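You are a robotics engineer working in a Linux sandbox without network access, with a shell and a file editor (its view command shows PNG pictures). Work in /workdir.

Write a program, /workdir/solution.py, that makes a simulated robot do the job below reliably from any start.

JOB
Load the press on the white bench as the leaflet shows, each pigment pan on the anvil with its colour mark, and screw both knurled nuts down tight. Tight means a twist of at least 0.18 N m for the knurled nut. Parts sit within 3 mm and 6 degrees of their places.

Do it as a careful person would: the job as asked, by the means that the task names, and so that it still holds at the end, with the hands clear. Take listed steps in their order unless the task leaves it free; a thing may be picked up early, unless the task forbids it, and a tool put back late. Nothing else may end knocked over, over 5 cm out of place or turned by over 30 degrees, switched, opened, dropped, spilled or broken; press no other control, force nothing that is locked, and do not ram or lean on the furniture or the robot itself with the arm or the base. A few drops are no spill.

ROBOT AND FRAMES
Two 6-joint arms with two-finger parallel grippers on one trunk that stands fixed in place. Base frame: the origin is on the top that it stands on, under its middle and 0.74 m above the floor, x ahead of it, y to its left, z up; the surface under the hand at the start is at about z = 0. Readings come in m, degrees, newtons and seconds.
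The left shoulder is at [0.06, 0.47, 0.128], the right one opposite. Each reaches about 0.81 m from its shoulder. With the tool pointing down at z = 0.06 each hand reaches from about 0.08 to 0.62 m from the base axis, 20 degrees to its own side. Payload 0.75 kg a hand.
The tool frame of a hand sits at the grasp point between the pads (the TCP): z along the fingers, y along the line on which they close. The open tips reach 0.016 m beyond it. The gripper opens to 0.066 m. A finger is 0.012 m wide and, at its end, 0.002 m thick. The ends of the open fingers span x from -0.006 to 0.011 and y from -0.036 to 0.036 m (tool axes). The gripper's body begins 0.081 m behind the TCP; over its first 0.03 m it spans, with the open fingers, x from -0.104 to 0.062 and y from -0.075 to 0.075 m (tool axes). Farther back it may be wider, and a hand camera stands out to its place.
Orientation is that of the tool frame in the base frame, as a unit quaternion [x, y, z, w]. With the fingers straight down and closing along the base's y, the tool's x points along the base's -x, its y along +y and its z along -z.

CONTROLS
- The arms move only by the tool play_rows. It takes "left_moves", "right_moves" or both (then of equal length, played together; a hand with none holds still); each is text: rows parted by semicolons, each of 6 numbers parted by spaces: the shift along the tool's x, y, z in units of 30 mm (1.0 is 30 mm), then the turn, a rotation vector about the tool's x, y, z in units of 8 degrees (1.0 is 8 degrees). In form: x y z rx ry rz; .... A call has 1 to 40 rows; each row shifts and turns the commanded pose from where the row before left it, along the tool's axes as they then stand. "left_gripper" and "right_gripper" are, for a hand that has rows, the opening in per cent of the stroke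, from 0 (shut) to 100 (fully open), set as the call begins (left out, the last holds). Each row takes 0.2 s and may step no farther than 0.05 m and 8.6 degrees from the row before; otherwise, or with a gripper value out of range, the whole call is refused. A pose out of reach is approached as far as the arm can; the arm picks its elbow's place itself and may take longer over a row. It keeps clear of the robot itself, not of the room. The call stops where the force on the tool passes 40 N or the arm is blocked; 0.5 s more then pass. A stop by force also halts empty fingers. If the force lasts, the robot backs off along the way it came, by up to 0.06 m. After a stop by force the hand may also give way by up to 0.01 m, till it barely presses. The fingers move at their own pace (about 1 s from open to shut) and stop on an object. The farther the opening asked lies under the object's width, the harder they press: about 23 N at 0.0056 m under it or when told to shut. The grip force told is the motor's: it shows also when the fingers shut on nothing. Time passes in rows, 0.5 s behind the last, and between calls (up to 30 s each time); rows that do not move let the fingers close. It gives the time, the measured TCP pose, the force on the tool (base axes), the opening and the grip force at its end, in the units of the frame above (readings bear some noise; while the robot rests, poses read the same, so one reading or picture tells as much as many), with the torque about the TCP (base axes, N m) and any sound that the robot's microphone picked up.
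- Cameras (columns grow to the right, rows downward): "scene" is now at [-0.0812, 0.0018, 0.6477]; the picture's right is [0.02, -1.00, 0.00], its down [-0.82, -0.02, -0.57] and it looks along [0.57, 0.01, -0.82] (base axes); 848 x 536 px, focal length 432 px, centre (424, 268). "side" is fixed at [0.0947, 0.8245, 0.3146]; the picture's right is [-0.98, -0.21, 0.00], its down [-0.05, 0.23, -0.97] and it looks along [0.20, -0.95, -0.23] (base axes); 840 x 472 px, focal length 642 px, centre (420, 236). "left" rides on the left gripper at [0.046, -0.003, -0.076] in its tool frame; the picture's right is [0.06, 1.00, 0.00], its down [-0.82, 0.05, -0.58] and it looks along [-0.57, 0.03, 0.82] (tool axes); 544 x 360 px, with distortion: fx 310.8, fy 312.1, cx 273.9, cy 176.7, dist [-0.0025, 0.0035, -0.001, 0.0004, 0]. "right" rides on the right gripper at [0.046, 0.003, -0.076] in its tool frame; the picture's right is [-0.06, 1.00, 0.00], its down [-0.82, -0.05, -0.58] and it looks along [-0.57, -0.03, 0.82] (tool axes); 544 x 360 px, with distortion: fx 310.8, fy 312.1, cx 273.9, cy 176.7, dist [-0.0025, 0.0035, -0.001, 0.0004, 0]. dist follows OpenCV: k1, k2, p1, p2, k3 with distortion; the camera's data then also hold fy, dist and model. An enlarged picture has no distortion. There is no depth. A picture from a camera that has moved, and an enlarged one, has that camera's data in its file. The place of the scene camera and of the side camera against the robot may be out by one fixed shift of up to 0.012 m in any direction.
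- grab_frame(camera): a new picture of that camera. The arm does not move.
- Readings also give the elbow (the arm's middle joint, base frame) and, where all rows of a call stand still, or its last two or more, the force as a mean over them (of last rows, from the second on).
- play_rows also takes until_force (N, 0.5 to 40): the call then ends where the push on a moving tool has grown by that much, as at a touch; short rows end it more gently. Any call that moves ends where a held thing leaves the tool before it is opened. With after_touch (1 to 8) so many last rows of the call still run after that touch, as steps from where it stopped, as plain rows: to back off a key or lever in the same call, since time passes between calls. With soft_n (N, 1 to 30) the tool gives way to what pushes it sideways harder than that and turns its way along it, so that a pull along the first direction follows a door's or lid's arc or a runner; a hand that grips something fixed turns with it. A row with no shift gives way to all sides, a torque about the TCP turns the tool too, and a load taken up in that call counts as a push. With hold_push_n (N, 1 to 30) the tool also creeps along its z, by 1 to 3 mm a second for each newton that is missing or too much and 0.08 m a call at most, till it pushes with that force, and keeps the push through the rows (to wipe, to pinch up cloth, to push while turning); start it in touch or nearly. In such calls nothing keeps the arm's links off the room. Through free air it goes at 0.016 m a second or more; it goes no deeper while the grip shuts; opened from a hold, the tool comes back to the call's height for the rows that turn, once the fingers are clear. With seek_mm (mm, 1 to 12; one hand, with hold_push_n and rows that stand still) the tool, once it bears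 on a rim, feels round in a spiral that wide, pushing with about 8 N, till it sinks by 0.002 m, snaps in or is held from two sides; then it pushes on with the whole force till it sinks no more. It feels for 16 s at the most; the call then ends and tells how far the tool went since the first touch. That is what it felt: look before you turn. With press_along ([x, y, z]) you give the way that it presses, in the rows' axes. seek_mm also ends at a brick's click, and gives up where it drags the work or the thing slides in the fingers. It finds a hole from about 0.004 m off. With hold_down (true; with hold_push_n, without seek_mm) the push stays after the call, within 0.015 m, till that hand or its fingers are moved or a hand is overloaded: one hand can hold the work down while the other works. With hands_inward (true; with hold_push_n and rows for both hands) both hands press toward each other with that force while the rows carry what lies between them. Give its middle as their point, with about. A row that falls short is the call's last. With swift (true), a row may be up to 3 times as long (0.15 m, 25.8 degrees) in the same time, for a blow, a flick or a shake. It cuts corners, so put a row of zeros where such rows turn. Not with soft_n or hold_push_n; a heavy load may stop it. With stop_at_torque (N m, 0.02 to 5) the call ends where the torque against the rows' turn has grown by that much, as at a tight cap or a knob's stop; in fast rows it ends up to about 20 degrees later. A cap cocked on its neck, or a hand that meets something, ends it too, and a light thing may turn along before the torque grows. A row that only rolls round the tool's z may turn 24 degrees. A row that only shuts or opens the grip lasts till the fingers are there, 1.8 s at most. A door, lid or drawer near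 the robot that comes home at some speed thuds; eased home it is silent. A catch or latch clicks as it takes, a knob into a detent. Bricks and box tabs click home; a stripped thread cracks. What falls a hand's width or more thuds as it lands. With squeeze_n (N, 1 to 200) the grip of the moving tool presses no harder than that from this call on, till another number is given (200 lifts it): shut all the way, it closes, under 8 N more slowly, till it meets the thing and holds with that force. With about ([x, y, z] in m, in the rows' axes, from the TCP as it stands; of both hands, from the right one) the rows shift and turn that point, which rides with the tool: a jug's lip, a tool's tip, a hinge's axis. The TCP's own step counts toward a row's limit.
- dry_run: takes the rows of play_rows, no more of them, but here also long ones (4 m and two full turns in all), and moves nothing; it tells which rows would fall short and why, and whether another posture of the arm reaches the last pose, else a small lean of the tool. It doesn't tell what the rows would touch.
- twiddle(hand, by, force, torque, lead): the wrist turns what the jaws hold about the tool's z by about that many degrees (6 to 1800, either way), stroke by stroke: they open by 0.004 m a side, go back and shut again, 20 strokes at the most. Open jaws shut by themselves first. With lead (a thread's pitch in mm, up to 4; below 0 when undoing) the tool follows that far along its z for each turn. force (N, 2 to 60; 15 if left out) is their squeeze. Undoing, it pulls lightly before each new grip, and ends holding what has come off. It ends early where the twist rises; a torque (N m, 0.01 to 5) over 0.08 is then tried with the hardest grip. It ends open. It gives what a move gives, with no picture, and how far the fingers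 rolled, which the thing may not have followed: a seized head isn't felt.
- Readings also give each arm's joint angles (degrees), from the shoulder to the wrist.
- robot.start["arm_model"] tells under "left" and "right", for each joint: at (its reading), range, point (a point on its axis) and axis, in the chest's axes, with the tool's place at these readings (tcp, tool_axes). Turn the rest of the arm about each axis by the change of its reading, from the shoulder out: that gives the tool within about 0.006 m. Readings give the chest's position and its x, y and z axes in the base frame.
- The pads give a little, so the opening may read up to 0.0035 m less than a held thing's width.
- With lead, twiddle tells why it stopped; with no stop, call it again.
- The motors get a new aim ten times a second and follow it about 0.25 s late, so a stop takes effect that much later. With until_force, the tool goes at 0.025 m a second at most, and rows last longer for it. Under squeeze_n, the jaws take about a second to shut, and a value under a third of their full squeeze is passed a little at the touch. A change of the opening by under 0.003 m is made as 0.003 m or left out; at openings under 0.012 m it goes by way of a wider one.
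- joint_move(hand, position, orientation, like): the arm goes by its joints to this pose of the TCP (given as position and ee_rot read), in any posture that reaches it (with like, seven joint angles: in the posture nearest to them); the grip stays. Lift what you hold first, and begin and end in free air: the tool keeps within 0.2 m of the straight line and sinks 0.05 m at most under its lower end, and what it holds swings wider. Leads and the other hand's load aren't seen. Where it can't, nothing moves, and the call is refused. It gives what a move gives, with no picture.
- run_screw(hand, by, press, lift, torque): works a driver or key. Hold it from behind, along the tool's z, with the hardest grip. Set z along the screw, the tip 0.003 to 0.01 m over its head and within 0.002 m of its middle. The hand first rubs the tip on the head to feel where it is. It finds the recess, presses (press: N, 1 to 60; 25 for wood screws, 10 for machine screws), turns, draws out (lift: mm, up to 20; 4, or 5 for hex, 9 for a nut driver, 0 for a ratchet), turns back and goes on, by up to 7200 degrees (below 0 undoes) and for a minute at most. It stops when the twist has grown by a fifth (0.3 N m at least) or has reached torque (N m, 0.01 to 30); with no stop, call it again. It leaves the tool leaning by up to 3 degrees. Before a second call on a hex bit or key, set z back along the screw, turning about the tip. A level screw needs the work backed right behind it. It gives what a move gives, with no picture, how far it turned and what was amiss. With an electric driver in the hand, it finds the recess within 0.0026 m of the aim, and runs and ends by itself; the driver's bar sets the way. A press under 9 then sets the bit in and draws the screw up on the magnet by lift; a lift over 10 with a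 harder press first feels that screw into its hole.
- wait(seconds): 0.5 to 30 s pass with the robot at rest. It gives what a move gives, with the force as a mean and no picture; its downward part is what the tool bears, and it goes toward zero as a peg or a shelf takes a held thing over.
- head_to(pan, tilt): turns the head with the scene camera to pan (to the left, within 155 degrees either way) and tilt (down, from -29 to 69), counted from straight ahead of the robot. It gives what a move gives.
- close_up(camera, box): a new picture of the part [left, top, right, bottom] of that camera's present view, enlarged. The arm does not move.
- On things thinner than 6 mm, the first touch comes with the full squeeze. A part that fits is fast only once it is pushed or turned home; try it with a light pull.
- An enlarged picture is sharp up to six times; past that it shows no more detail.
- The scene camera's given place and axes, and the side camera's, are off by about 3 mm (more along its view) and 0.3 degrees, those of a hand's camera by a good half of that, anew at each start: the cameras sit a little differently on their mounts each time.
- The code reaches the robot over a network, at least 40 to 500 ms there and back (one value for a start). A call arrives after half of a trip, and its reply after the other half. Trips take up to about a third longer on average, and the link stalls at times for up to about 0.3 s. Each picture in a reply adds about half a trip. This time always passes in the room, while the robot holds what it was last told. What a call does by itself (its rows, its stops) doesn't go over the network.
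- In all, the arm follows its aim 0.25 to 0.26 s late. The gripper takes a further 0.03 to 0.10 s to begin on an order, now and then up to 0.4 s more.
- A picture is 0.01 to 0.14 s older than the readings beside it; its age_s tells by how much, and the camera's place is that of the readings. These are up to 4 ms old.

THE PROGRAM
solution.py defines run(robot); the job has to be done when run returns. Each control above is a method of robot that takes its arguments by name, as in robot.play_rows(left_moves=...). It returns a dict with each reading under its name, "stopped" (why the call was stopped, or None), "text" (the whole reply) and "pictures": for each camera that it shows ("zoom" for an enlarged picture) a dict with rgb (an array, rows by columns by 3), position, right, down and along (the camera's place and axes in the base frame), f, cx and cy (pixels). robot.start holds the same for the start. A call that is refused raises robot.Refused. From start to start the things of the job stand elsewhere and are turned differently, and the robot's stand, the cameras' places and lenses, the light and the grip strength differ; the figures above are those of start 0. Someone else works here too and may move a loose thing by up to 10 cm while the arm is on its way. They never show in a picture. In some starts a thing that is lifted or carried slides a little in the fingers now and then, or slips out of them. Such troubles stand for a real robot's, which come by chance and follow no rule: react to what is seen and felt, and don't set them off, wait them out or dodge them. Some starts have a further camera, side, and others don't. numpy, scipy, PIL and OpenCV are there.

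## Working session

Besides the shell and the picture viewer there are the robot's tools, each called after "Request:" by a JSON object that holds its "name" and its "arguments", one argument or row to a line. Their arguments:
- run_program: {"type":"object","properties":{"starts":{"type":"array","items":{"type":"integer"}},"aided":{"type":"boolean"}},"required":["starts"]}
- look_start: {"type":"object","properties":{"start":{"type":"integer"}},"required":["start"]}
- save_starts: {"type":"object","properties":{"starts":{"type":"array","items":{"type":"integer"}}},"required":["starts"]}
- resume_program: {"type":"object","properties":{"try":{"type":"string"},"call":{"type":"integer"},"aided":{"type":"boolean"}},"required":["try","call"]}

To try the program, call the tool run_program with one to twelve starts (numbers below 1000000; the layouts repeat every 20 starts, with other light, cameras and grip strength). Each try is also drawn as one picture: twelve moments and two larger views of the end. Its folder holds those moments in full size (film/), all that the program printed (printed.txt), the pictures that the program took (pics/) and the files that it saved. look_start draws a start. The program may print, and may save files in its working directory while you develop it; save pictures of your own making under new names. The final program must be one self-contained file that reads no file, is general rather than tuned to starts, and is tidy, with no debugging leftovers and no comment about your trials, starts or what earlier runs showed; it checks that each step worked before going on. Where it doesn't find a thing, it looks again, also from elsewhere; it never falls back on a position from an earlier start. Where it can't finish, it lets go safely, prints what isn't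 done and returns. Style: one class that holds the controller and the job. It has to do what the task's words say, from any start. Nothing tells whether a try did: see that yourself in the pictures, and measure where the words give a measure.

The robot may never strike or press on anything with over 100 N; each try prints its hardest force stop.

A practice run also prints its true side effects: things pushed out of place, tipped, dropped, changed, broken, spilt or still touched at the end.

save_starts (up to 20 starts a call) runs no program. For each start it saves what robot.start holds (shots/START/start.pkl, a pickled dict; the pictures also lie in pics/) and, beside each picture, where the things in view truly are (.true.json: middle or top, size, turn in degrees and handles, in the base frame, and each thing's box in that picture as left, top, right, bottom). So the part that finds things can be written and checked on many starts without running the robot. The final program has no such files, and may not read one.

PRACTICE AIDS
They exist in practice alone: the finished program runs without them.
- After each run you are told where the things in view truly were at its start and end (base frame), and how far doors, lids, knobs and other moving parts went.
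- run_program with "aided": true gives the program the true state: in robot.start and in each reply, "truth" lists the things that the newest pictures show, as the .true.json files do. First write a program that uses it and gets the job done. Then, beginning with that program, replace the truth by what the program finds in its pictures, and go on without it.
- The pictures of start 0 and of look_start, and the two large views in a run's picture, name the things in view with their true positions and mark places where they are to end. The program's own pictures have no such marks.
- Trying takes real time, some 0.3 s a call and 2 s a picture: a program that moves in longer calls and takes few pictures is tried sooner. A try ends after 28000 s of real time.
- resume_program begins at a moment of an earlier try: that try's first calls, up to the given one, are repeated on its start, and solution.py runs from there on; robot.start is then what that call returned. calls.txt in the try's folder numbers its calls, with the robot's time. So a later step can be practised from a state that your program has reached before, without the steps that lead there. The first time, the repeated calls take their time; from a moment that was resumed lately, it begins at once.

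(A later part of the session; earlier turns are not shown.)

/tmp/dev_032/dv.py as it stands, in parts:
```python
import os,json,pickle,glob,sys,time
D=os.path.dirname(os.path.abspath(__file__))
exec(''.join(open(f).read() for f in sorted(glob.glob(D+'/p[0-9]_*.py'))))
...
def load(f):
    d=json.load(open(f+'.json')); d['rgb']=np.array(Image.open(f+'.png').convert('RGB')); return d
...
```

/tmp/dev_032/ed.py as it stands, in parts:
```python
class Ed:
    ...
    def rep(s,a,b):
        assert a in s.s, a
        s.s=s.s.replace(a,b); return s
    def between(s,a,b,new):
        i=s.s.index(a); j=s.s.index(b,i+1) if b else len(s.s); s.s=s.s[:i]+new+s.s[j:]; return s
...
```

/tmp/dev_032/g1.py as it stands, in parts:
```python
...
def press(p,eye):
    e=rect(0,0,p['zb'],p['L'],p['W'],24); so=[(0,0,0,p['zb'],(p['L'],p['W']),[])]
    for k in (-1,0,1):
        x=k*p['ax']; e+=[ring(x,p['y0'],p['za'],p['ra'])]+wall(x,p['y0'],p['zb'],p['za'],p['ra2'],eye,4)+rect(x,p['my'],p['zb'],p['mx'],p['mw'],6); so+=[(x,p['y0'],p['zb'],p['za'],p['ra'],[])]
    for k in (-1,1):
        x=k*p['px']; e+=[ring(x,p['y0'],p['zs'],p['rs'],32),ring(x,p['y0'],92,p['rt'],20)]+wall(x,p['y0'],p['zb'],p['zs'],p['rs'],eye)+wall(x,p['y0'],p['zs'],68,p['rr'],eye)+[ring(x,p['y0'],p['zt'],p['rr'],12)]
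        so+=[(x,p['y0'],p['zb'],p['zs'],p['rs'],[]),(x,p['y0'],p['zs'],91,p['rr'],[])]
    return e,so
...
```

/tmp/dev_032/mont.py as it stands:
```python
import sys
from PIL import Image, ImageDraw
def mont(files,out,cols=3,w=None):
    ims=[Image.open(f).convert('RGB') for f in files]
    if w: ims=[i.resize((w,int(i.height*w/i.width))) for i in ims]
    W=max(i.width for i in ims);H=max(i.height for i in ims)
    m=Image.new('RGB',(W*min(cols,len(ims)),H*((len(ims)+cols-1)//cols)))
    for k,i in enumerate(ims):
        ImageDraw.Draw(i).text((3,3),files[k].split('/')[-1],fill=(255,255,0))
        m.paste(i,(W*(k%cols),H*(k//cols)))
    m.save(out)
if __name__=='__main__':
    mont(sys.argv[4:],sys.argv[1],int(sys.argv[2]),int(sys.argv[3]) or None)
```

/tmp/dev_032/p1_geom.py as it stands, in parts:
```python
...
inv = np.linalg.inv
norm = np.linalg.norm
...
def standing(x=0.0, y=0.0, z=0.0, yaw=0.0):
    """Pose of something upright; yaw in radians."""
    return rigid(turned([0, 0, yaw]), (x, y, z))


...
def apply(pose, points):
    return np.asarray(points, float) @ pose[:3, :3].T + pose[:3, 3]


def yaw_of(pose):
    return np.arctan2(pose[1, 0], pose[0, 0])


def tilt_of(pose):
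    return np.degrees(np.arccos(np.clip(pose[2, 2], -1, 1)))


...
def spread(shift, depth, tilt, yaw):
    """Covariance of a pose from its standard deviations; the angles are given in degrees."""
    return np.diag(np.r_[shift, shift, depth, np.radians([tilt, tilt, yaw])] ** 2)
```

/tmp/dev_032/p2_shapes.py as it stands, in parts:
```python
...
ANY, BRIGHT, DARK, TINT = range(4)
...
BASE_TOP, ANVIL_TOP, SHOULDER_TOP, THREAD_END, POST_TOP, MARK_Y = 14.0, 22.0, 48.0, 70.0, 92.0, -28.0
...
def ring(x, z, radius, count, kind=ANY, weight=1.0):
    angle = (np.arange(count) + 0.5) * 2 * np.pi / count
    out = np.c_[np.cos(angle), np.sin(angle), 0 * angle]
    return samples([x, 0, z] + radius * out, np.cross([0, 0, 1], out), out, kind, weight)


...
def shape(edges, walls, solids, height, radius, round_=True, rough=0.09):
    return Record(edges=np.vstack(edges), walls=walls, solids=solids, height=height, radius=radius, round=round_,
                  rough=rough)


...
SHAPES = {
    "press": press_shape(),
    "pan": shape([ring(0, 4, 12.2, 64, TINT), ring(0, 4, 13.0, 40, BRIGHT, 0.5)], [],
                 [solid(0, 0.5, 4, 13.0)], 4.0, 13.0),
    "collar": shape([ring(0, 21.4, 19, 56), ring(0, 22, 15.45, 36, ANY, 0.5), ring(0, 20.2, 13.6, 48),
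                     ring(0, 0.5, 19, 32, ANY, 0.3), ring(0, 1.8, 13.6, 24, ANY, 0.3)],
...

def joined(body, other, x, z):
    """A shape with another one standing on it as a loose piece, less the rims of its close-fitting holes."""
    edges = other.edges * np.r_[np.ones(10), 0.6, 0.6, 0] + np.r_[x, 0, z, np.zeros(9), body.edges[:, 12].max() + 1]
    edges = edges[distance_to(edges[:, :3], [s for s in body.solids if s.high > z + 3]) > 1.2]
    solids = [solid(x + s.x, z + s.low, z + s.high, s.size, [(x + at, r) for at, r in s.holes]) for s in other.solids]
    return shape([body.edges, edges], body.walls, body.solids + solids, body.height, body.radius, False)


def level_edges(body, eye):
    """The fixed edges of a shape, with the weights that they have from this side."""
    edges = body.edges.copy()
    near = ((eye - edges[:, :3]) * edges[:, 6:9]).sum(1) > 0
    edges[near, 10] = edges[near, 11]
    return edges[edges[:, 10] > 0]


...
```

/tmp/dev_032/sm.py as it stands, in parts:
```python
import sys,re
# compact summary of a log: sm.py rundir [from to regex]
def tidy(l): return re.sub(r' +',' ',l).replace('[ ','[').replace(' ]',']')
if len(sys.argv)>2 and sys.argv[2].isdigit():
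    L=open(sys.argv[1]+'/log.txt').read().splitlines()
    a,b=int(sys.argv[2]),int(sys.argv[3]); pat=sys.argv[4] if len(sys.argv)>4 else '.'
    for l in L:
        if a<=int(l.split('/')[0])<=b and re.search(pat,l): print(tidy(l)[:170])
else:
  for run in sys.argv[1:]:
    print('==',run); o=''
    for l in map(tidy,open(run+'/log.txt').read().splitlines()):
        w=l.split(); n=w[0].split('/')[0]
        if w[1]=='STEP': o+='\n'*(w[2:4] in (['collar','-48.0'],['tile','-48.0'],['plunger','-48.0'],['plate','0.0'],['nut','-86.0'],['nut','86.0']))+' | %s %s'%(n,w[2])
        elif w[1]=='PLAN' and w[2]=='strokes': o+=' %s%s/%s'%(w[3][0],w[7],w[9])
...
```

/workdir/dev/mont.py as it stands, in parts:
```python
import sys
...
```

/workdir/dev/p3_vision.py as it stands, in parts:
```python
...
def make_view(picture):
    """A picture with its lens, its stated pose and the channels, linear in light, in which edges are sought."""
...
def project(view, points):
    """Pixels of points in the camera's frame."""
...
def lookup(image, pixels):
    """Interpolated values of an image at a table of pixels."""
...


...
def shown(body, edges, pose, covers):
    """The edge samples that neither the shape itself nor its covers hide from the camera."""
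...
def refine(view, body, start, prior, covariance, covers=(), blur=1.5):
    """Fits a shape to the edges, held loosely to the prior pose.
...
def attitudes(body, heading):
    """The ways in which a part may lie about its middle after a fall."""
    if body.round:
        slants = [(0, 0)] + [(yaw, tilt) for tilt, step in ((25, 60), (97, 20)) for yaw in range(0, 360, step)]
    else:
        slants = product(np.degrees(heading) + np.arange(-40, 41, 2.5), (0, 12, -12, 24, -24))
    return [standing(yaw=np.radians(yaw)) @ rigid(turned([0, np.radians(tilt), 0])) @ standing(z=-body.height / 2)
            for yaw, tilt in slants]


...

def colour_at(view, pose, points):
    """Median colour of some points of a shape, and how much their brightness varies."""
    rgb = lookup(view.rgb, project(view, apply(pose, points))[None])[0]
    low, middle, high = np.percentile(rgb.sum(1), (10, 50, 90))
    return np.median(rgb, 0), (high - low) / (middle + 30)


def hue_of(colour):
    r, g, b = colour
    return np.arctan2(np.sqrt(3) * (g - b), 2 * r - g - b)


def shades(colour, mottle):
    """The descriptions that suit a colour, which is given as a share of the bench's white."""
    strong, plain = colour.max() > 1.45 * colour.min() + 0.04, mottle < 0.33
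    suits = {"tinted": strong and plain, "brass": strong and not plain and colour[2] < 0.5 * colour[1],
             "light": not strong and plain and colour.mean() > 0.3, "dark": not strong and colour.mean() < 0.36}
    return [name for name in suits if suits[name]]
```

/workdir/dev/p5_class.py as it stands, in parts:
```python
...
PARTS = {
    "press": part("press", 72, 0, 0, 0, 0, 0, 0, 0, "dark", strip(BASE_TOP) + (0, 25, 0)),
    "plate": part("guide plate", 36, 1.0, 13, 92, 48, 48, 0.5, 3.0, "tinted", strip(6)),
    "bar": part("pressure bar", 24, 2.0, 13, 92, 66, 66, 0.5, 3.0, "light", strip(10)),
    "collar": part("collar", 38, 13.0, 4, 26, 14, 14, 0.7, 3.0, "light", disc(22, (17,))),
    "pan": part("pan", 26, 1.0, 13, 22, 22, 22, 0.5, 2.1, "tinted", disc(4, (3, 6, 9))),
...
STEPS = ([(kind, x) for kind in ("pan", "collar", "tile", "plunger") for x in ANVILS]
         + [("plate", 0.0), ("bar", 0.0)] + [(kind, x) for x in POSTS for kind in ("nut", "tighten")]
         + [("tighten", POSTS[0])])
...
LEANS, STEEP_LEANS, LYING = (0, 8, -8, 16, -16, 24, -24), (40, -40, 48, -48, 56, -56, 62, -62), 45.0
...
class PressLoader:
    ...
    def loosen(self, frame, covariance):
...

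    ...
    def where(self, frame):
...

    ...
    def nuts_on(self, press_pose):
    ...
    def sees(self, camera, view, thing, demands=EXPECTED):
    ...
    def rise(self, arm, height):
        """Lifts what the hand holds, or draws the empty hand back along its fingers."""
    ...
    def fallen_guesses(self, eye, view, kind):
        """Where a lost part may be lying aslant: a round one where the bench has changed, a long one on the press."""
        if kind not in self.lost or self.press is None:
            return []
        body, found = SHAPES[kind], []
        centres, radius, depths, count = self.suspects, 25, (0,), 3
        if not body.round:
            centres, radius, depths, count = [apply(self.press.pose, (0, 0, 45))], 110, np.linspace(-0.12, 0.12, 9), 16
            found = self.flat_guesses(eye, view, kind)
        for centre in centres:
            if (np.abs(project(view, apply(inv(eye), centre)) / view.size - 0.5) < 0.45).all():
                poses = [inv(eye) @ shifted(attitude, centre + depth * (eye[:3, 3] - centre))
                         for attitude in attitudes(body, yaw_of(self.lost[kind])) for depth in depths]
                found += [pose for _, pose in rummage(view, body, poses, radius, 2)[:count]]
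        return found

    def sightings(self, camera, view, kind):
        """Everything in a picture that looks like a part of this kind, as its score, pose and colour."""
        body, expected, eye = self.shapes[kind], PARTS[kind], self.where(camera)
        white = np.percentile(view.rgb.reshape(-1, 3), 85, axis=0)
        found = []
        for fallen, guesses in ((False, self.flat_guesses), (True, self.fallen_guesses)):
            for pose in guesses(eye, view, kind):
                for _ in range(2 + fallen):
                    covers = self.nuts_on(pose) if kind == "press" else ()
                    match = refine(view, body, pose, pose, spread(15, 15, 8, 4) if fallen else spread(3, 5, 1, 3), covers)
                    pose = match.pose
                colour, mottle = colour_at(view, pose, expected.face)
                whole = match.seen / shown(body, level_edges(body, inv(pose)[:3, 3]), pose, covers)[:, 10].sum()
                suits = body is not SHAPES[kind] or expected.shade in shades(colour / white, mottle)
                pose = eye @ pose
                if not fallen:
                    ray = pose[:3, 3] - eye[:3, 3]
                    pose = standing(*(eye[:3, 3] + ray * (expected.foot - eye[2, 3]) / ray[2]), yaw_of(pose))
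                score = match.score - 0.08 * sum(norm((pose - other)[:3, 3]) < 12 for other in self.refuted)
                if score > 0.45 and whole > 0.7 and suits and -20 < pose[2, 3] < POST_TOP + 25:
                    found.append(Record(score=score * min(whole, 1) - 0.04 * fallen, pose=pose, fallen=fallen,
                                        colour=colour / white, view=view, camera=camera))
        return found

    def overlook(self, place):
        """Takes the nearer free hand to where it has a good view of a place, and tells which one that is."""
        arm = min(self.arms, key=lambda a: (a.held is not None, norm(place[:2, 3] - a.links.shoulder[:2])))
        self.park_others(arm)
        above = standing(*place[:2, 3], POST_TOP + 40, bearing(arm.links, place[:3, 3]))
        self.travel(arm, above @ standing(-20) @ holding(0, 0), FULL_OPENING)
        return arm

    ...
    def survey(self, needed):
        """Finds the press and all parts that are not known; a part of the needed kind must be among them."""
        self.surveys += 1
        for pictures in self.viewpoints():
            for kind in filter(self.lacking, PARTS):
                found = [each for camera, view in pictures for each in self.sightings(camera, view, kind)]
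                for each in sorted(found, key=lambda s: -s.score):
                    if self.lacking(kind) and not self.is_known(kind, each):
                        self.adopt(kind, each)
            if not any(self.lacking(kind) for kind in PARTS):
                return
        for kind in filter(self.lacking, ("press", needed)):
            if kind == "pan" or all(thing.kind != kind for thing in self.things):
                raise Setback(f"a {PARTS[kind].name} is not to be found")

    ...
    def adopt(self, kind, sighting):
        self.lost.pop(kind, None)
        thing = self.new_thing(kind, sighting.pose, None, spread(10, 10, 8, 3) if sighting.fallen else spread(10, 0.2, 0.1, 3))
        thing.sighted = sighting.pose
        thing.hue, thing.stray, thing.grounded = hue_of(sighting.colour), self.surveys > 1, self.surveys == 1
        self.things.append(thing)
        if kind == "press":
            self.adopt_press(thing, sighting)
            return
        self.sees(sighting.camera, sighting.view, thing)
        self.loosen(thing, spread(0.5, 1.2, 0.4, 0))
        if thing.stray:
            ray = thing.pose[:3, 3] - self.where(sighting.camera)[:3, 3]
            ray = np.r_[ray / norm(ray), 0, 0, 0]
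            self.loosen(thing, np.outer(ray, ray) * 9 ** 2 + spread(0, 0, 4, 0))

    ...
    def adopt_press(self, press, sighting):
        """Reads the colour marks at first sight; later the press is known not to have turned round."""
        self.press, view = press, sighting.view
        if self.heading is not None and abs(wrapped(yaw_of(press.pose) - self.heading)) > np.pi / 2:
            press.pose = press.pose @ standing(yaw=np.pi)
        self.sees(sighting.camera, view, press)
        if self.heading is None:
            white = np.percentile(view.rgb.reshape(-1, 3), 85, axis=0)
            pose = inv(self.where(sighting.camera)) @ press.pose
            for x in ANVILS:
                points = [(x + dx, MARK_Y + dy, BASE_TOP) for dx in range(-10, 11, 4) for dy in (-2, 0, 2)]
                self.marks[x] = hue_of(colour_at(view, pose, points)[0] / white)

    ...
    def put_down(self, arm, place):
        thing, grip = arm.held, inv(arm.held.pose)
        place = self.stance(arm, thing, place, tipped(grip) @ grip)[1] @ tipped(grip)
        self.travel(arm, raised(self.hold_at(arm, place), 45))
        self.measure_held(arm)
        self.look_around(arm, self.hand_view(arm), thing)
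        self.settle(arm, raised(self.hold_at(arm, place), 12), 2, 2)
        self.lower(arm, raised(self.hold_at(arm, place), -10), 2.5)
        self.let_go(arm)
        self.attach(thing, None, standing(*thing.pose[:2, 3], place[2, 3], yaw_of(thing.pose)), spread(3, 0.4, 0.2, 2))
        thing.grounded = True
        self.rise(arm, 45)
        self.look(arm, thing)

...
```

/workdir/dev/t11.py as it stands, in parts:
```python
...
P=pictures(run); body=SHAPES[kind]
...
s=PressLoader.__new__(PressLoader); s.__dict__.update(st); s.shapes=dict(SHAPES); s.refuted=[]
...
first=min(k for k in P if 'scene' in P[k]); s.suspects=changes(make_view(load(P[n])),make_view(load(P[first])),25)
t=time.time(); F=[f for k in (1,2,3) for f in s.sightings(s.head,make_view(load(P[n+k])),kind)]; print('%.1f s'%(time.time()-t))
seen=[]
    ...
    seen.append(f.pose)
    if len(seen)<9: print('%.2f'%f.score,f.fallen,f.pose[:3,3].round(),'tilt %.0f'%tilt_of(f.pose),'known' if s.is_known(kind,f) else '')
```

View /tmp/m.png

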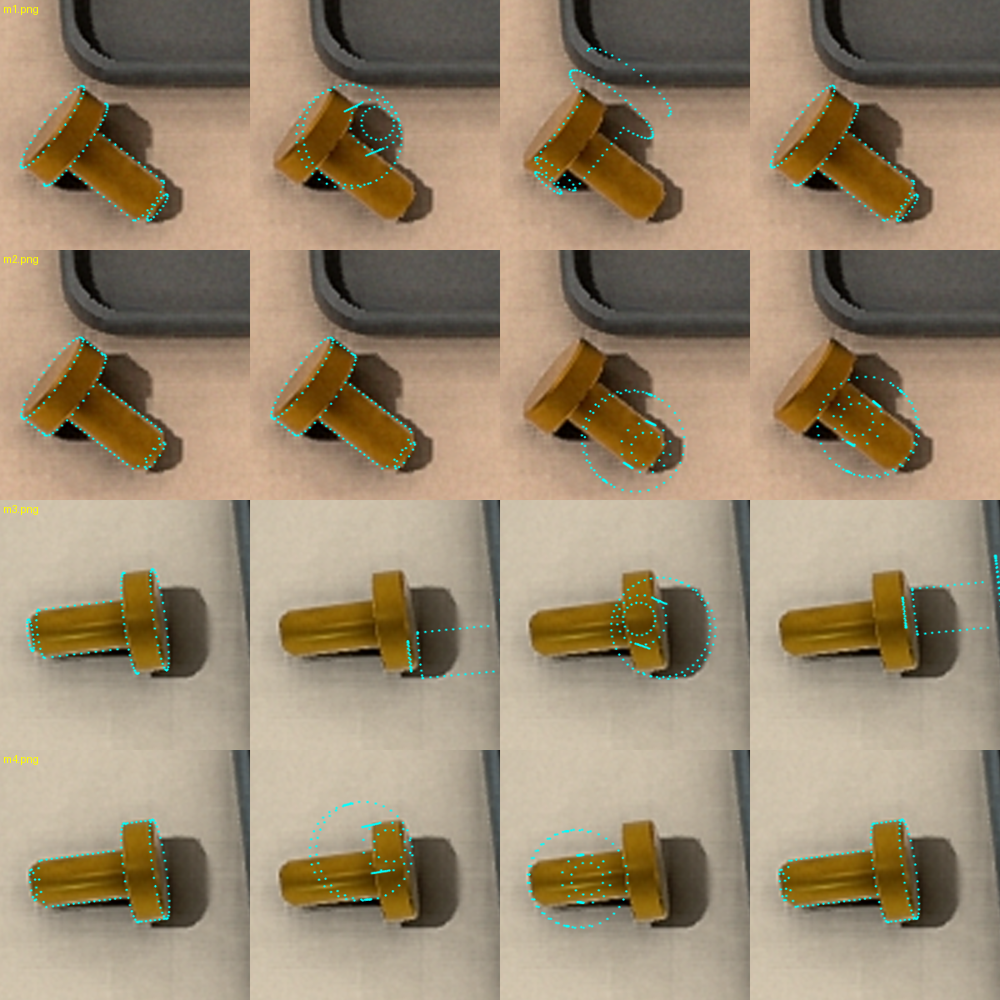

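```bash
cd /workdir/dev; python3 - <<'E'
from ed import Ed
with Ed('p2_shapes.py') as e:
    e.rep('''

def joined(body''','''# A plunger on its side is told from its shadow by its colour.
FALLEN_SHAPES = dict(SHAPES, plunger=shape(
    [ring(0, 7.7, 12.6, 36, ANY, 0.7), ring(0, 0.5, 12.6, 36, ANY, 0.7), ring(0, 33, 4.0, 12, TINT),
     ring(0, 30.2, 6.1, 12, ANY, 0.5)],
    [(0, 10, 30, 6.0, 14, TINT), (0, 0, 8, 12.5, 6, TINT)], SHAPES["plunger"].solids, 33.0, 12.5))


def joined(body''')
with Ed('p3_vision.py') as e:
    e.rep('''        slants = [(0, 0)] + [(yaw, tilt) for tilt, step in ((25, 60), (97, 20)) for yaw in range(0, 360, step)]
''','''        slants = [(0, 0), *product(range(0, 360, 60), (25,))]
        slants += product(range(0, 360, 15), (90, 106) if body.height > body.radius else ())
''')
with Ed('p5_class.py') as e:
    e.rep('body, found = SHAPES[kind], []','body, found = FALLEN_SHAPES[kind], []')
    e.rep('self.suspects, 25, (0,), 3','self.suspects, 25, (0,), 4')
    e.between('    def sightings(','    def overlook(','''    def sighting(self, camera, view, kind, guess, fallen):
        """How well a part of this kind, at about the guessed pose, explains a picture."""
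        body, expected, eye, pose = (FALLEN_SHAPES if fallen else self.shapes)[kind], PARTS[kind], self.where(camera), guess
        for _ in range(2 + fallen):
            covers = self.nuts_on(pose) if kind == "press" else ()
            prior = (guess, spread(12, 12, 12, 4)) if fallen else (pose, spread(3, 5, 1, 3))
            match = refine(view, body, pose, *prior, covers)
            pose = match.pose
        colour, mottle = colour_at(view, pose, expected.face)
        whole = match.seen / shown(body, level_edges(body, inv(pose)[:3, 3]), pose, covers)[:, 10].sum()
        pose = eye @ pose
        if not fallen:
            ray = pose[:3, 3] - eye[:3, 3]
            pose = standing(*(eye[:3, 3] + ray * (expected.foot - eye[2, 3]) / ray[2]), yaw_of(pose))
        suits = (expected.shade in shades(colour, None if tilt_of(pose) > LYING else mottle)
                 or kind == "press" and len(self.steps) < len(STEPS))
        score = match.score - 0.08 * sum(norm((pose - other)[:3, 3]) < 12 for other in self.refuted)
        return Record(score=score * min(whole, 1) - 0.04 * fallen, pose=pose, fallen=fallen, colour=colour, view=view,
                      camera=camera, likely=score > 0.45 and whole > 0.7 and suits and -20 < pose[2, 3] < POST_TOP + 25)

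    def sightings(self, pictures, kind):
        """Everything in these pictures that looks like a part of this kind, the best first."""
        found = [self.sighting(camera, view, kind, guess, fallen) for camera, view in pictures
                 for fallen, guesses in ((False, self.flat_guesses), (True, self.fallen_guesses))
                 for guess in guesses(self.where(camera), view, kind)]
        return sorted((each for each in found if each.likely), key=lambda each: -each.score)

''')
    e.rep('''                found = [each for camera, view in pictures for each in self.sightings(camera, view, kind)]
                for each in sorted(found, key=lambda s: -s.score):
''','''                for each in self.sightings(pictures, kind):
''')
    e.rep('''            white = np.percentile(view.rgb.reshape(-1, 3), 85, axis=0)
            pose = inv(self.where(sighting.camera)) @ press.pose''','''            pose = inv(self.where(sighting.camera)) @ press.pose''')
    e.rep('hue_of(colour_at(view, pose, points)[0] / white)','hue_of(colour_at(view, pose, points)[0])')
    e.rep('''        self.sees(sighting.camera, sighting.view, thing)
        self.loosen(thing, spread(0.5, 1.2, 0.4, 0))
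''','''        if tilt_of(thing.pose) > LYING:
            thing.body = FALLEN_SHAPES[kind]
        self.sees(sighting.camera, sighting.view, thing)
        self.loosen(thing, spread(0.5, 1.2, 0.4, 0))
''')
    e.rep('''        thing.grounded = True
        self.rise(arm, 45)''','''        thing.grounded, thing.body = True, SHAPES[thing.kind]
        self.rise(arm, 45)''')
with Ed('p3_vision.py') as e:
    e.between('def colour_at(','def hue_of(','''def colour_at(view, pose, points):
    """Median colour of some points of a shape as a share of the bench's white, and how much their brightness varies."""
    white = np.percentile(view.rgb[::3, ::3], 85, axis=(0, 1))
    rgb = lookup(view.rgb, project(view, apply(pose, points))[None])[0]
    low, middle, high = np.percentile(rgb.sum(1), (10, 50, 90))
    return np.median(rgb, 0) / white, (high - low) / (middle + 30)


''')
    e.between('def shades(',None,'''def shades(colour, mottle):
    """The descriptions that suit a colour; its mottle may be unknown."""
    strong = colour.max() > 1.45 * colour.min() + 0.04
    plain, mottled = (True, True) if mottle is None else (mottle < 0.33, mottle >= 0.33)
    suits = {"tinted": strong and plain, "brass": strong and mottled and colour[2] < 0.5 * colour[1],
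             "light": not strong and plain and colour.mean() > 0.3, "dark": not strong and colour.mean() < 0.36}
    return [name for name in suits if suits[name]]
''')
with Ed('t11.py') as e:
    e.rep("F=[f for k in (1,2,3) for f in s.sightings(s.head,make_view(load(P[n+k])),kind)]","F=s.sightings([(s.head,make_view(load(P[n+k]))) for k in (1,2,3)],kind)")
    e.rep("len(seen)<9","len(seen)<7")
E
(python3 t11.py ../runs/033_start2 507 plunger >/tmp/a1 & python3 t11.py ../runs/033_start5 280 plunger >/tmp/a2 &  python3 t11.py ../runs/033_start2 154 collar >/tmp/a3 & python3 t11.py ../runs/033_start2 453 plunger >/tmp/a4 & python3 t11.py ../runs/033_start2 367 tile >/tmp/a5 ; wait); tail -n 20 /tmp/a[1-5]; python3 sm.py ../runs/032_start1 447 700 'SURVEY|SETBACK|found' | head; grep -n head_to ../runs/032_start1/calls.txt | head -3
```

```text
==> /tmp/a1 <==
27.8 s
0.79 False [ 217. -349.    4.] tilt 0 known
0.71 False [346.  91.   4.] tilt 0 known
0.69 True [ 226. -125.   16.] tilt 109 
0.64 True [ 233. -127.    1.] tilt 101 
0.61 True [323.  86.  38.] tilt 109 known
0.56 True [333.  88.  23.] tilt 2 known

==> /tmp/a2 <==
28.7 s
0.77 False [ 256. -249.    4.] tilt 0 known
0.75 False [ 256. -309.    4.] tilt 0 known
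0.64 True [ 193. -101.   18.] tilt 108 
0.61 True [ 206. -108.  -13.] tilt 97 
0.46 True [256. -44.   3.] tilt 90 

==> /tmp/a3 <==
25.8 s
0.78 False [334.  89.   4.] tilt 0 known
0.77 False [305. 402.   4.] tilt 0 known
0.65 True [242. 185.  26.] tilt 93 
0.50 True [286. 215.  11.] tilt 110 
0.49 True [280. 219.  -1.] tilt 110 
0.49 True [268. 213.  18.] tilt 109 

==> /tmp/a4 <==
27.0 s
0.79 False [ 218. -348.    4.] tilt 0 known
0.79 False [ 218. -288.    4.] tilt 0 known
0.59 True [325.  93.  27.] tilt 12 
0.52 True [337.  95.  21.] tilt 6 
0.51 False [348.  95.   4.] tilt 0 known
0.46 False [345.  87.   4.] tilt 0 known

==> /tmp/a5 <==
20.1 s
0.82 False [385. 402.  10.] tilt 0 known
0.76 False [370. 292.  10.] tilt 0 
0.73 True [347.  94.  -2.] tilt 12 known
0.70 False [337.  92.  10.] tilt 0 known
0.68 True [458. 112.  24.] tilt 48 
458/954 SETBACK the guide plate is not in sight
459/956 SURVEY
465/962 NOTE found [('plate', [339, -417, 8], (4.0, 13))]
479/997 SETBACK the guide plate is not in sight
480/999 SURVEY
486/1004 NOTE found [('plate', [358, -114, 8], (4.0, 13))]
486/1004 SETBACK no hand can bring the guide plate to its place
486/1004 SETBACK no hand can bring the guide plate to its place
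486/1004 SETBACK no hand can bring the guide plate to its place
486/1004 SETBACK no hand can bring the guide plate to its place
17:17 32.8 s head_to
461:461 962.0 s head_to
482:482 1004.4 s head_to
```

```bash
cd /workdir/dev; python3 - <<'E'
import pickle,numpy as np,sys
exec(open('dv.py').read().replace("os.path.abspath(__file__)","'/workdir/dev/dv.py'"))
st=pickle.load(open('../runs/032_start1/state0447.pkl','rb')); print(np.degrees(yaw_of(st['press'].pose)), st['press'].pose[:3,3])
E
Y=$(python3 - <<'E'
import pickle,numpy as np
exec(open('dv.py').read().replace("os.path.abspath(__file__)","'/workdir/dev/dv.py'"))
st=pickle.load(open('../runs/032_start1/state0447.pkl','rb')); print(np.degrees(yaw_of(st['press'].pose)))
E
); python3 t11.py ../runs/032_start1 483 plate $Y; python3 sm.py ../runs/033_start5 397 545 'STEP|NOTE|SETBACK|held|insert|lower ->|PLAN|see press|err' | cut -c1-140 | head -60
```

```text
-18.019640153127572 [287.57 -95.06  -0.09]
24.5 s
0.82 True [289. -95.  97.] tilt 0 
0.49 True [296. -97.  79.] tilt 6 
0.45 True [265. -87.  71.] tilt 9 
0.45 False [ 336. -107.   13.] tilt 0 
397/842 STEP plate 0.0
397/842 PLAN plate 0.0 right cost 0.5 lean 0 rest None 0.0s
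399/849 see press ok 0.63/78/3 [1.9 -1.6 1.7 0.5 -0.1 -0.5] sd [2.3 2.5 2.3 0.4 0.5 0.5]
399/849 err [-4.6 0.9 -0.9 -1. -1. -1.5]
408/871 held [0.4 -0.1 -0. 0.2 -0.2 0.1]
409/871 see press ok 0.71/167/12 [-0.6 0.1 -0.4 -0.1 0.2 -0.] sd [1.4 1.4 1.1 0.4 0.4 0.3]
409/871 err [-4.2 1.7 -0.2 -0.7 -0.8 -2.]
410/874 NOTE drop plate [208. -28. 125.] on press [3. -30.]
416/883 see press ok 0.72/148/3 [-0.5 -0.9 -0.7 -0.2 0.2 0.4] sd [1.7 1.7 1.1 0.4 0.4 0.4]
416/883 err [-4.3 1.9 -0.1 -0.6 -0.8 -2.3]
419/886 see press ok 0.73/146/3 [0.7 0.1 -0.3 -0. -0.1 0.2] sd [1.3 1.2 1.1 0.3 0.3 0.3]
419/886 err [-4.4 1.7 -0.2 -0.5 -0.7 -2.5]
420/886 SETBACK the guide plate is not in sight
428/895 NOTE found [('plate', [193, -74, 13], 0)]
430/926 see press ok 0.66/509/3 [0.4 -0. -0.9 -0.2 -0. 0.] sd [1.2 1. 1.2 0.4 0.4 0.3]
430/926 err [-3.7 1.3 -0.2 -0.7 -1.2 -1.9]
431/926 NOTE lies plate [193. -73. 13.] tilt 1 on press [2. -78.] True
431/926 PLAN plate 0.0 right cost 0.6 lean 0 rest None 0.0s
433/932 see press ok 0.71/167/6 [0.9 0.3 -0.5 0. -0.2 -0.4] sd [0.9 0.9 1. 0.3 0.3 0.3]
433/932 err [-4.4 1.4 -0. -0.6 -0.7 -1.9]
442/952 held [0.5 -0.1 0.4 0.5 -0.1 0.3]
443/952 see press ok 0.72/169/11 [0.4 0.3 -0.5 -0. 0. 0.] sd [0.6 0.6 0.7 0.2 0.2 0.2]
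443/952 err [-4.3 1.1 -0. -0.6 -0.8 -1.9]
446/959 see press ok 0.77/120/2 [0.1 -0.1 -0.4 -0. 0.3 -0.] sd [1.1 1.1 1. 0.3 0.4 0.3]
446/959 err [-4.8 1.7 -0. -0.8 -0.9 -2.1]
448/964 see press ok 0.75/124/6 [0.4 -0.3 -0.6 -0. 0.1 0.1] sd [0.7 0.7 0.8 0.2 0.2 0.2]
448/964 err [-4.6 1.6 0.2 -0.7 -0.8 -2.]
448/964 insert
452/974 held [-0.2 -0.1 0.5 0.5 2.8 0.]
464/997 lower -> -0.6
465/997 held [-1.1 -0.1 0.7 0.4 6.4 -0.1]
465/997 SETBACK the guide plate has not found both posts
468/1002 held [-1.2 -0.1 0.7 0.5 6.3 -0.2]
469/1002 see press ok 0.71/166/5 [-0.1 -1.2 -1.1 -0.2 -0.1 0.] sd [2.2 2.2 0.9 0.3 0.3 1.]
469/1002 err [-4.6 1.6 0.4 -0.5 -0.9 -2.]
472/1010 see press ok 0.73/117/1 [0.3 -0.1 -0.5 -0.3 0.1 0.1] sd [1.4 1.4 1. 0.3 0.4 0.5]
472/1010 err [-5. 1.6 0.2 -0.7 -1. -2.1]
474/1015 see press ok 0.75/116/4 [0.1 -0.3 -0.6 -0.3 0.2 0.1] sd [0.8 0.8 0.7 0.2 0.2 0.3]
474/1015 err [-4.7 1.5 0.3 -0.5 -0.9 -1.9]
474/1015 insert
477/1022 held [-1.1 -0.1 0.6 0.4 6.4 -0.2]
480/1027 lower -> 0.0
481/1027 held [-1.7 -0.1 0.7 0.3 8.8 -0.2]
481/1027 SETBACK the guide plate has not found both posts
484/1032 held [-1.8 -0.1 0.8 0.3 8.8 -0.2]
485/1032 see press ok 0.71/168/5 [0.3 -0.7 -1.1 -0.2 -0. -0.1] sd [2.1 2.1 0.8 0.2 0.2 1.]
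485/1032 err [-4.7 1.3 0.5 -0.4 -0.9 -1.9]
488/1040 see press ok 0.76/110/4 [-0.2 0.5 -0.7 -0.3 0. -0.1] sd [0.8 0.6 0.9 0.2 0.3 0.4]
488/1040 err [-5.2 1.3 0.5 -0.5 -1. -2.]
490/1045 see press ok 0.73/106/3 [0.3 0.3 -0.9 -0.3 0.1 0.1] sd [0.5 0.5 0.6 0.2 0.2 0.2]
490/1045 err [-4.8 1.3 0.5 -0.3 -0.9 -1.9]
490/1045 insert
493/1052 held [-2. -0.1 0.7 0.4 10.4 -0.2]
498/1061 lower -> 0.4
499/1061 held [-2.7 -0.1 0.9 0.5 12.4 -0.3]
499/1061 SETBACK the guide plate has not found both posts
502/1066 held [-2.6 -0.1 0.9 0.5 12.3 -0.3]
503/1066 see press ok 0.72/166/4 [0.4 -0.3 -1.1 -0.2 -0.2 -0.1] sd [2.1 2.1 0.7 0.2 0.2 1.]
503/1066 err [-4.7 1.5 0.8 -0.2 -0.9 -1.8]
506/1074 see press ok 0.71/120/3 [0.1 0.2 -0.3 -0.3 0. 0.1] sd [0.8 0.7 0.8 0.2 0.2 0.4]
```

```bash
cd /workdir/dev; python3 sm.py ../runs/033_start5 441 465 | grep -v "see .* NO" | cut -c1-150; cd ../runs/033_start5; python3 ../../dev/mont.py /tmp/m.png 2 640 o0446.jpg o0448.jpg o0452.jpg o0465.jpg
```

```text
441/952 mv 11 z133.5 miss [-0.9 1.6 -5.1 -0.6 0.3 -0.1] bias [0. 0. 0. 0. 0. 0.] F [-0.3 2. 4.] w35.0 post [74. 77. -85.]
442/952 see plate ok 0.60/143/1 [0.7 -0.2 -0.3 -0.4 -0. -0.] sd [0.8 0.6 0.8 1. 1.4 1.5]
442/952 held [0.5 -0.1 0.4 0.5 -0.1 0.3]
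442/952 look press
443/952 see press ok 0.72/169/11 [0.4 0.3 -0.5 -0. 0. 0.] sd [0.6 0.6 0.7 0.2 0.2 0.2]
443/952 err [-4.3 1.1 -0. -0.6 -0.8 -1.9]
443/952 settle 3 2.5
444/957 ap z116.6 miss [-0.7 0.6 -7.2 -0.3 0.2 -0.2] bias [0. 0. 0. 0. 0. 0.] F [0.1 2.1 3.7] w35.0 post [45. 86. -86.]
445/959 ap z116.6 miss [-0.6 1.3 2.2 0.5 -0.1 0.1] bias [-0.6 0.6 -6.5 -0.3 0.1 -0.2] F [-3.6 -9.5 0.2] w35.0 post [46. 86. -86.]
445/959 look press
446/959 see press ok 0.77/120/2 [0.1 -0.1 -0.4 -0. 0.3 -0.] sd [1.1 1.1 1. 0.3 0.4 0.3]
446/959 err [-4.8 1.7 -0. -0.8 -0.9 -2.1]
446/959 settle 3 2.5
447/964 ap z116.6 miss [0.7 0.5 -1.3 -0.3 0.1 0.1] bias [-0.6 0.6 -6.5 -0.3 0.1 -0.2] F [-0.4 1.6 4.4] w35.0 post [70. 76. -85.]
447/964 look press
448/964 see press ok 0.75/124/6 [0.4 -0.3 -0.6 -0. 0.1 0.1] sd [0.7 0.7 0.8 0.2 0.2 0.2]
448/964 see bar ok 0.82/72/1 [-0.9 -1. -1.3 -0.2 -0. -0.] sd [0.9 1.1 1.3 0.4 0.3 0.3]
448/964 err [-4.6 1.6 0.2 -0.7 -0.8 -2.]
448/964 insert
448/964 settle 1.0 1.2 0.5
449/968 ap z113.6 miss [0.3 0.4 -1.4 -0.2 0.2 0.1] bias [-0.6 0.6 -6.5 -0.3 0.1 -0.2] F [0.4 0.6 3.4] w35.0 post [60. 80. -86.]
450/971 ap z113.6 miss [-0.1 0.5 1.3 0.2 -0.3 0.1] bias [-0.2 1. -7.8 -0.4 0.4 -0.1] F [-1.5 -3.6 2.4] w35.0 post [59. 80. -85.]
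451/974 ap z113.6 miss [-0.2 -0.2 -0.6 0.1 -0.2 -0.] bias [-0.3 1.3 -6.9 -0.3 0.2 -0.] F [0.4 -0.4 4.7] w35.0 post [59. 80. -85.]
452/974 see plate ok 0.55/143/12 [-0.3 -0. 0.1 0. 3. 0.3] sd [0.5 0.1 0.7 0.5 1. 0.1]
452/974 held [-0.2 -0.1 0.5 0.5 2.8 0.]
452/974 settle 0.5 1.2 0.25
453/976 ap z112.2 miss [2.6 -2.1 -8.6 -0.8 0.1 -0.7] bias [-0.3 1.3 -6.9 -0.3 0.2 -0.] F [0.3 5. 16.3] w35.0 post [59. 80. -87.]
454/979 ap z112.2 miss [0.2 0.8 6.2 0.3 -0.3 0.3] bias [2. -0.4 -14.6 -1. 0.3 -0.6] F [-0.2 1.3 4.6] w35.0 post [60. 79. -87.]
455/981 ap z112.2 miss [-0.2 0.3 2.6 0.3 -0.2 0.2] bias [2.1 0.1 -10.6 -0.8 0.1 -0.4] F [-1.7 -1.2 3.9] w35.0 post [60. 79. -87.]
456/984 ap z112.2 miss [-0.4 0. 2. 0.3 0.2 0.1] bias [2. 0.2 -9.5 -0.7 0. -0.3] F [-0.7 2. 4.2] w35.0 post [60. 79. -87.]
457/986 ap z112.2 miss [-0.6 1.1 -0.8 -0. 0.1 -0.3] bias [1.8 0.2 -8.8 -0.6 0.1 -0.3] F [-0.3 0.9 5.9] w35.0 post [60. 79. -87.]
458/989 ap z112.2 miss [-0.8 -0.6 1.5 0.2 0.1 0.3] bias [1.6 0.6 -9.1 -0.6 0.1 -0.4] F [-0.7 -0.2 4.2] w35.0 post [59. 79. -88.]
459/991 ap z112.2 miss [-0.6 0.1 -0.7 -0.1 -0. 0.1] bias [1.4 0.3 -8.5 -0.5 0.1 -0.3] F [-0.1 0.5 4.2] w35.0 post [60. 79. -87.]
459/991 lower 2.5
460/992 mv 2 z110.4 miss [-0.8 0. 0.4 -0.1 -0. 0.2] bias [1.1 0.4 -8.5 -0.6 0.1 -0.3] F [-0.6 0.3 5.1] w35.0 post [60. 79. -87.]
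461/994 mv 2 z107.9 miss [-0.6 0.1 0.2 -0.1 -0. 0.2] bias [0.8 0.4 -8.5 -0.6 0.1 -0.2] F [-0.6 1.3 4.2] w35.0 post [60. 78. -87.]
462/995 mv 2 z105.4 miss [-0.5 -0.3 -0.9 -0.1 0.1 0.3] bias [0.6 0.5 -8.5 -0.6 0.1 -0.1] F [0.4 1.8 5.9] w35.0 post [61. 78. -88.]
463/996 mv 2 z104.4 miss [-0.5 -0.4 -1.4 -0.1 0.1 0.3] bias [0.4 0.4 -8.5 -0.6 0.2 0.] F [-0.3 0.4 5.7] w35.0 post [61. 78. -88.]
464/997 mv 2 z103.4 miss [-0.6 -0.7 -1.2 -0.1 0.1 0.3] bias [0.2 0.2 -8.5 -0.7 0.2 0.1] F [-0.6 0.9 5.5] w35.0 post [61. 78. -88.]
464/997 lower -> -0.6
465/997 see plate ok 0.56/144/15 [-0.2 0. 0.1 0.1 3.7 0.2] sd [0.6 0.1 0.6 0.4 1. 0.1]
465/997 held [-1.1 -0.1 0.7 0.4 6.4 -0.1]
465/997 SETBACK the guide plate has not found both posts
```

View /tmp/m.png

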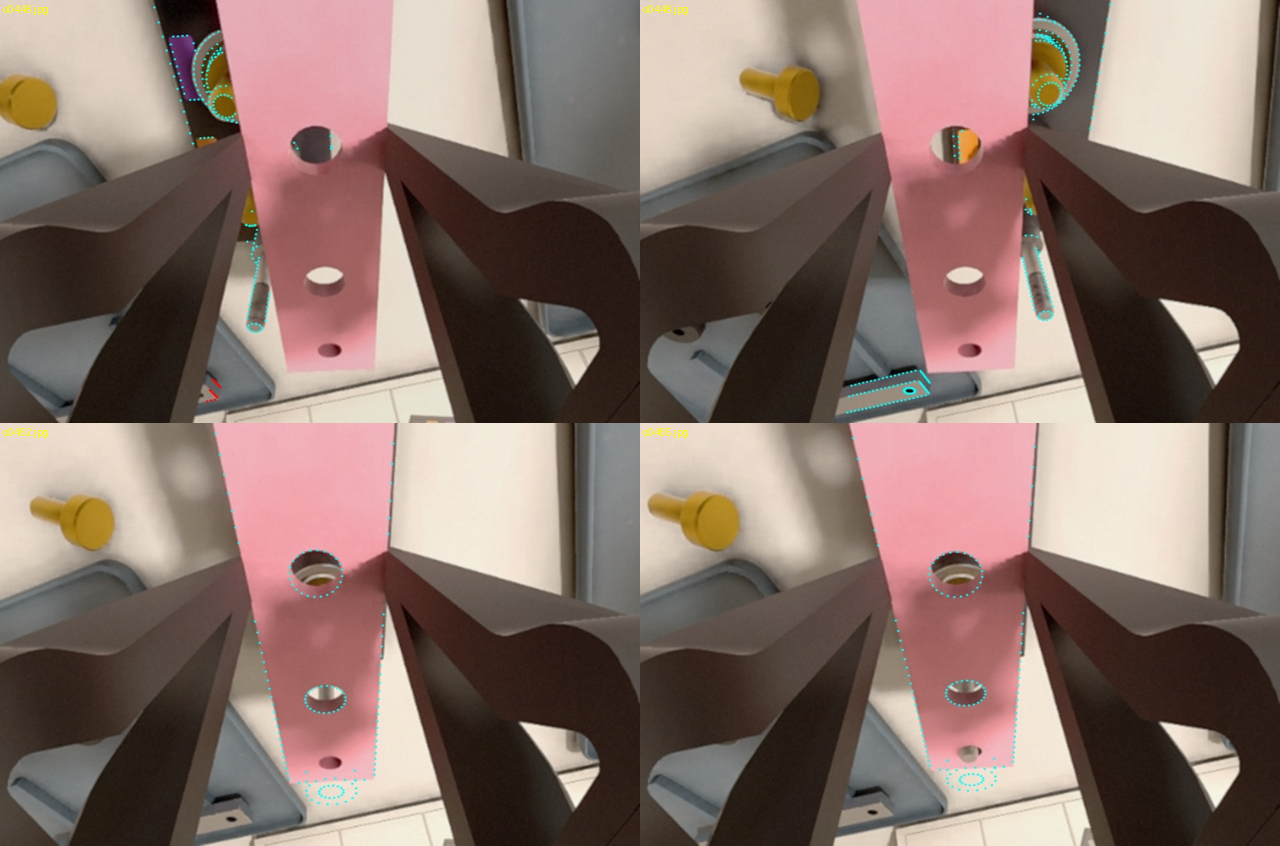

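```bash
cd /workdir/dev; python3 sm.py ../runs/033_start2 577 700 'STEP|NOTE|SETBACK|  held|insert|lower ->|PLAN|SEATED|slide' | cut -c1-120 | head -34; cd ../runs/033_start2; ls o06*.jpg | tr '\n' ' '; ls film
```

```text
577/1230 SEATED plunger True [1.5 0.2 -0.] tilt 0.2
577/1230 STEP plate 0.0
577/1230 PLAN plate 0.0 right cost 1.1 lean 8 rest None 0.0s
588/1258 held [-1.5 -0.1 0.3 0. 7.7 0.1]
591/1265 NOTE drop plate [340. 31. 116.] on press [1. 29.]
595/1272 SETBACK the guide plate has slipped out of the fingers
603/1279 NOTE found [('plate', [407, 13, 13], 0)]
606/1306 NOTE lies plate [408. 12. 12.] tilt 5 on press [-1. 101.] False
606/1306 PLAN plate 0.0 left cost 1.0 lean 8 rest None 0.0s
617/1333 held [-1.9 0.8 -0.5 2. 8.1 -0.2]
623/1346 insert
625/1350 held [-2. 0.9 -0.4 2.3 7.7 -0.2]
630/1359 lower -> -0.4
631/1359 held [-2. 0.9 -0.4 2.5 7.9 -0.2]
631/1359 slide_down
643/1375 lower -> 0.7
647/1380 lower -> 11.5
651/1383 SEATED plate False [2. 0.7 8.1] tilt 0.4
651/1383 PLAN plate 0.0 left cost 0.2 lean 0 rest None 0.0s
661/1404 held [-0.1 0.4 -0.7 0.2 -0.2 -0.2]
666/1414 insert
675/1436 held [0. 0.4 -1. 0.4 0.1 -0.1]
683/1452 lower -> -1.4
684/1452 held [-0. 0.4 -1.1 0.4 0.3 -0.]
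684/1452 slide_down
694/1465 lower -> 0.2
698/1470 lower -> 10.9
o0603.jpg o0605.jpg o0606.jpg o0608.jpg o0612.jpg o0617.jpg o0618.jpg o0621.jpg o0623.jpg o0625.jpg o0631.jpg o0650.jpg o0651.jpg o0653.jpg o0655.jpg o0661.jpg o0662.jpg o0664.jpg o0666.jpg o0675.jpg o0684.jpg 00_0s.png
01_76s.png
02_131s.png
03_209s.png
04_331s.png
05_484s.png
06_708s.png
07_832s.png
08_1025s.png
09_1136s.png
10_1350s.png
11_1614s.png
```

```bash
cd /workdir/runs/033_start2; python3 ../../dev/mont.py /tmp/m.png 2 640 o0650.jpg o0655.jpg film/11_1614s.png o0631.jpg; python3 ../../dev/sm.py . 640 651 'mv|lower' | cut -c1-150
```

```text
640/1371 mv 2 z76.7 miss [-0.5 0.5 -0.1 -0. -0.2 -0.] bias [0.4 0.3 -2.7 0.2 0.2 0.3] F [0.5 -0.7 4.2] w34.8 post [69. 66. -52.]
641/1372 mv 2 z75.5 miss [-0.5 0.6 -0.8 -0. -0.2 -0.] bias [0.2 0.5 -2.7 0.2 0.2 0.3] F [2.8 -2.5 7.] w34.8 post [69. 66. -52.]
642/1374 mv 2 z74.5 miss [-0.5 0.6 -1.8 -0. -0. -0.] bias [-0. 0.7 -2.7 0.2 0.1 0.3] F [2.4 -3.6 10.1] w34.8 post [69. 65. -52.]
643/1375 mv 2 z73.5 miss [-0.4 0.5 -2.8 -0. 0. 0.1] bias [-0.2 0.9 -2.7 0.2 0.1 0.3] F [3.2 -4.8 11.7] w34.8 post [69. 65. -53.]
643/1375 lower -> 0.7
643/1375 lower 3.5 12 0
644/1376 mv 2 z72.8 miss [-0.4 0.6 -3.5 -0. 0. 0.1] bias [-0.2 0.9 -2.7 0.2 0.1 0.3] F [1.3 -2.8 12.1] w34.8 post [69. 65. -53.]
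645/1377 mv 2 z69.3 miss [-0.5 0.6 -7. 0.2 0.1 0.1] bias [-0.2 0.9 -2.7 0.2 0.1 0.3] F [0.5 0. 15.7] w34.8 post [69. 65. -53.]
646/1379 mv 2 z65.8 miss [-0.4 0.7 -10.4 0.5 0.4 0.2] bias [-0.2 0.9 -2.7 0.2 0.1 0.3] F [-0.8 1. 18.9] w34.8 post [70. 64. -53.]
647/1380 mv 2 z62.3 miss [-0.4 0.7 -13.8 0.9 0.6 0.2] bias [-0.2 0.9 -2.7 0.2 0.1 0.3] F [-2.4 3.3 22.7] w35.1 post [70. 64. -53.]
647/1380 lower -> 11.5
649/1383 mv 4 z87.2 miss [-2.3 -0.5 -2.2 0.5 0.4 -0.4] bias [-0.2 0.9 -2.7 0.2 0.1 0.3] F [0.8 -3.4 -6.6] w46.8 post [70. 65. -53.]
```

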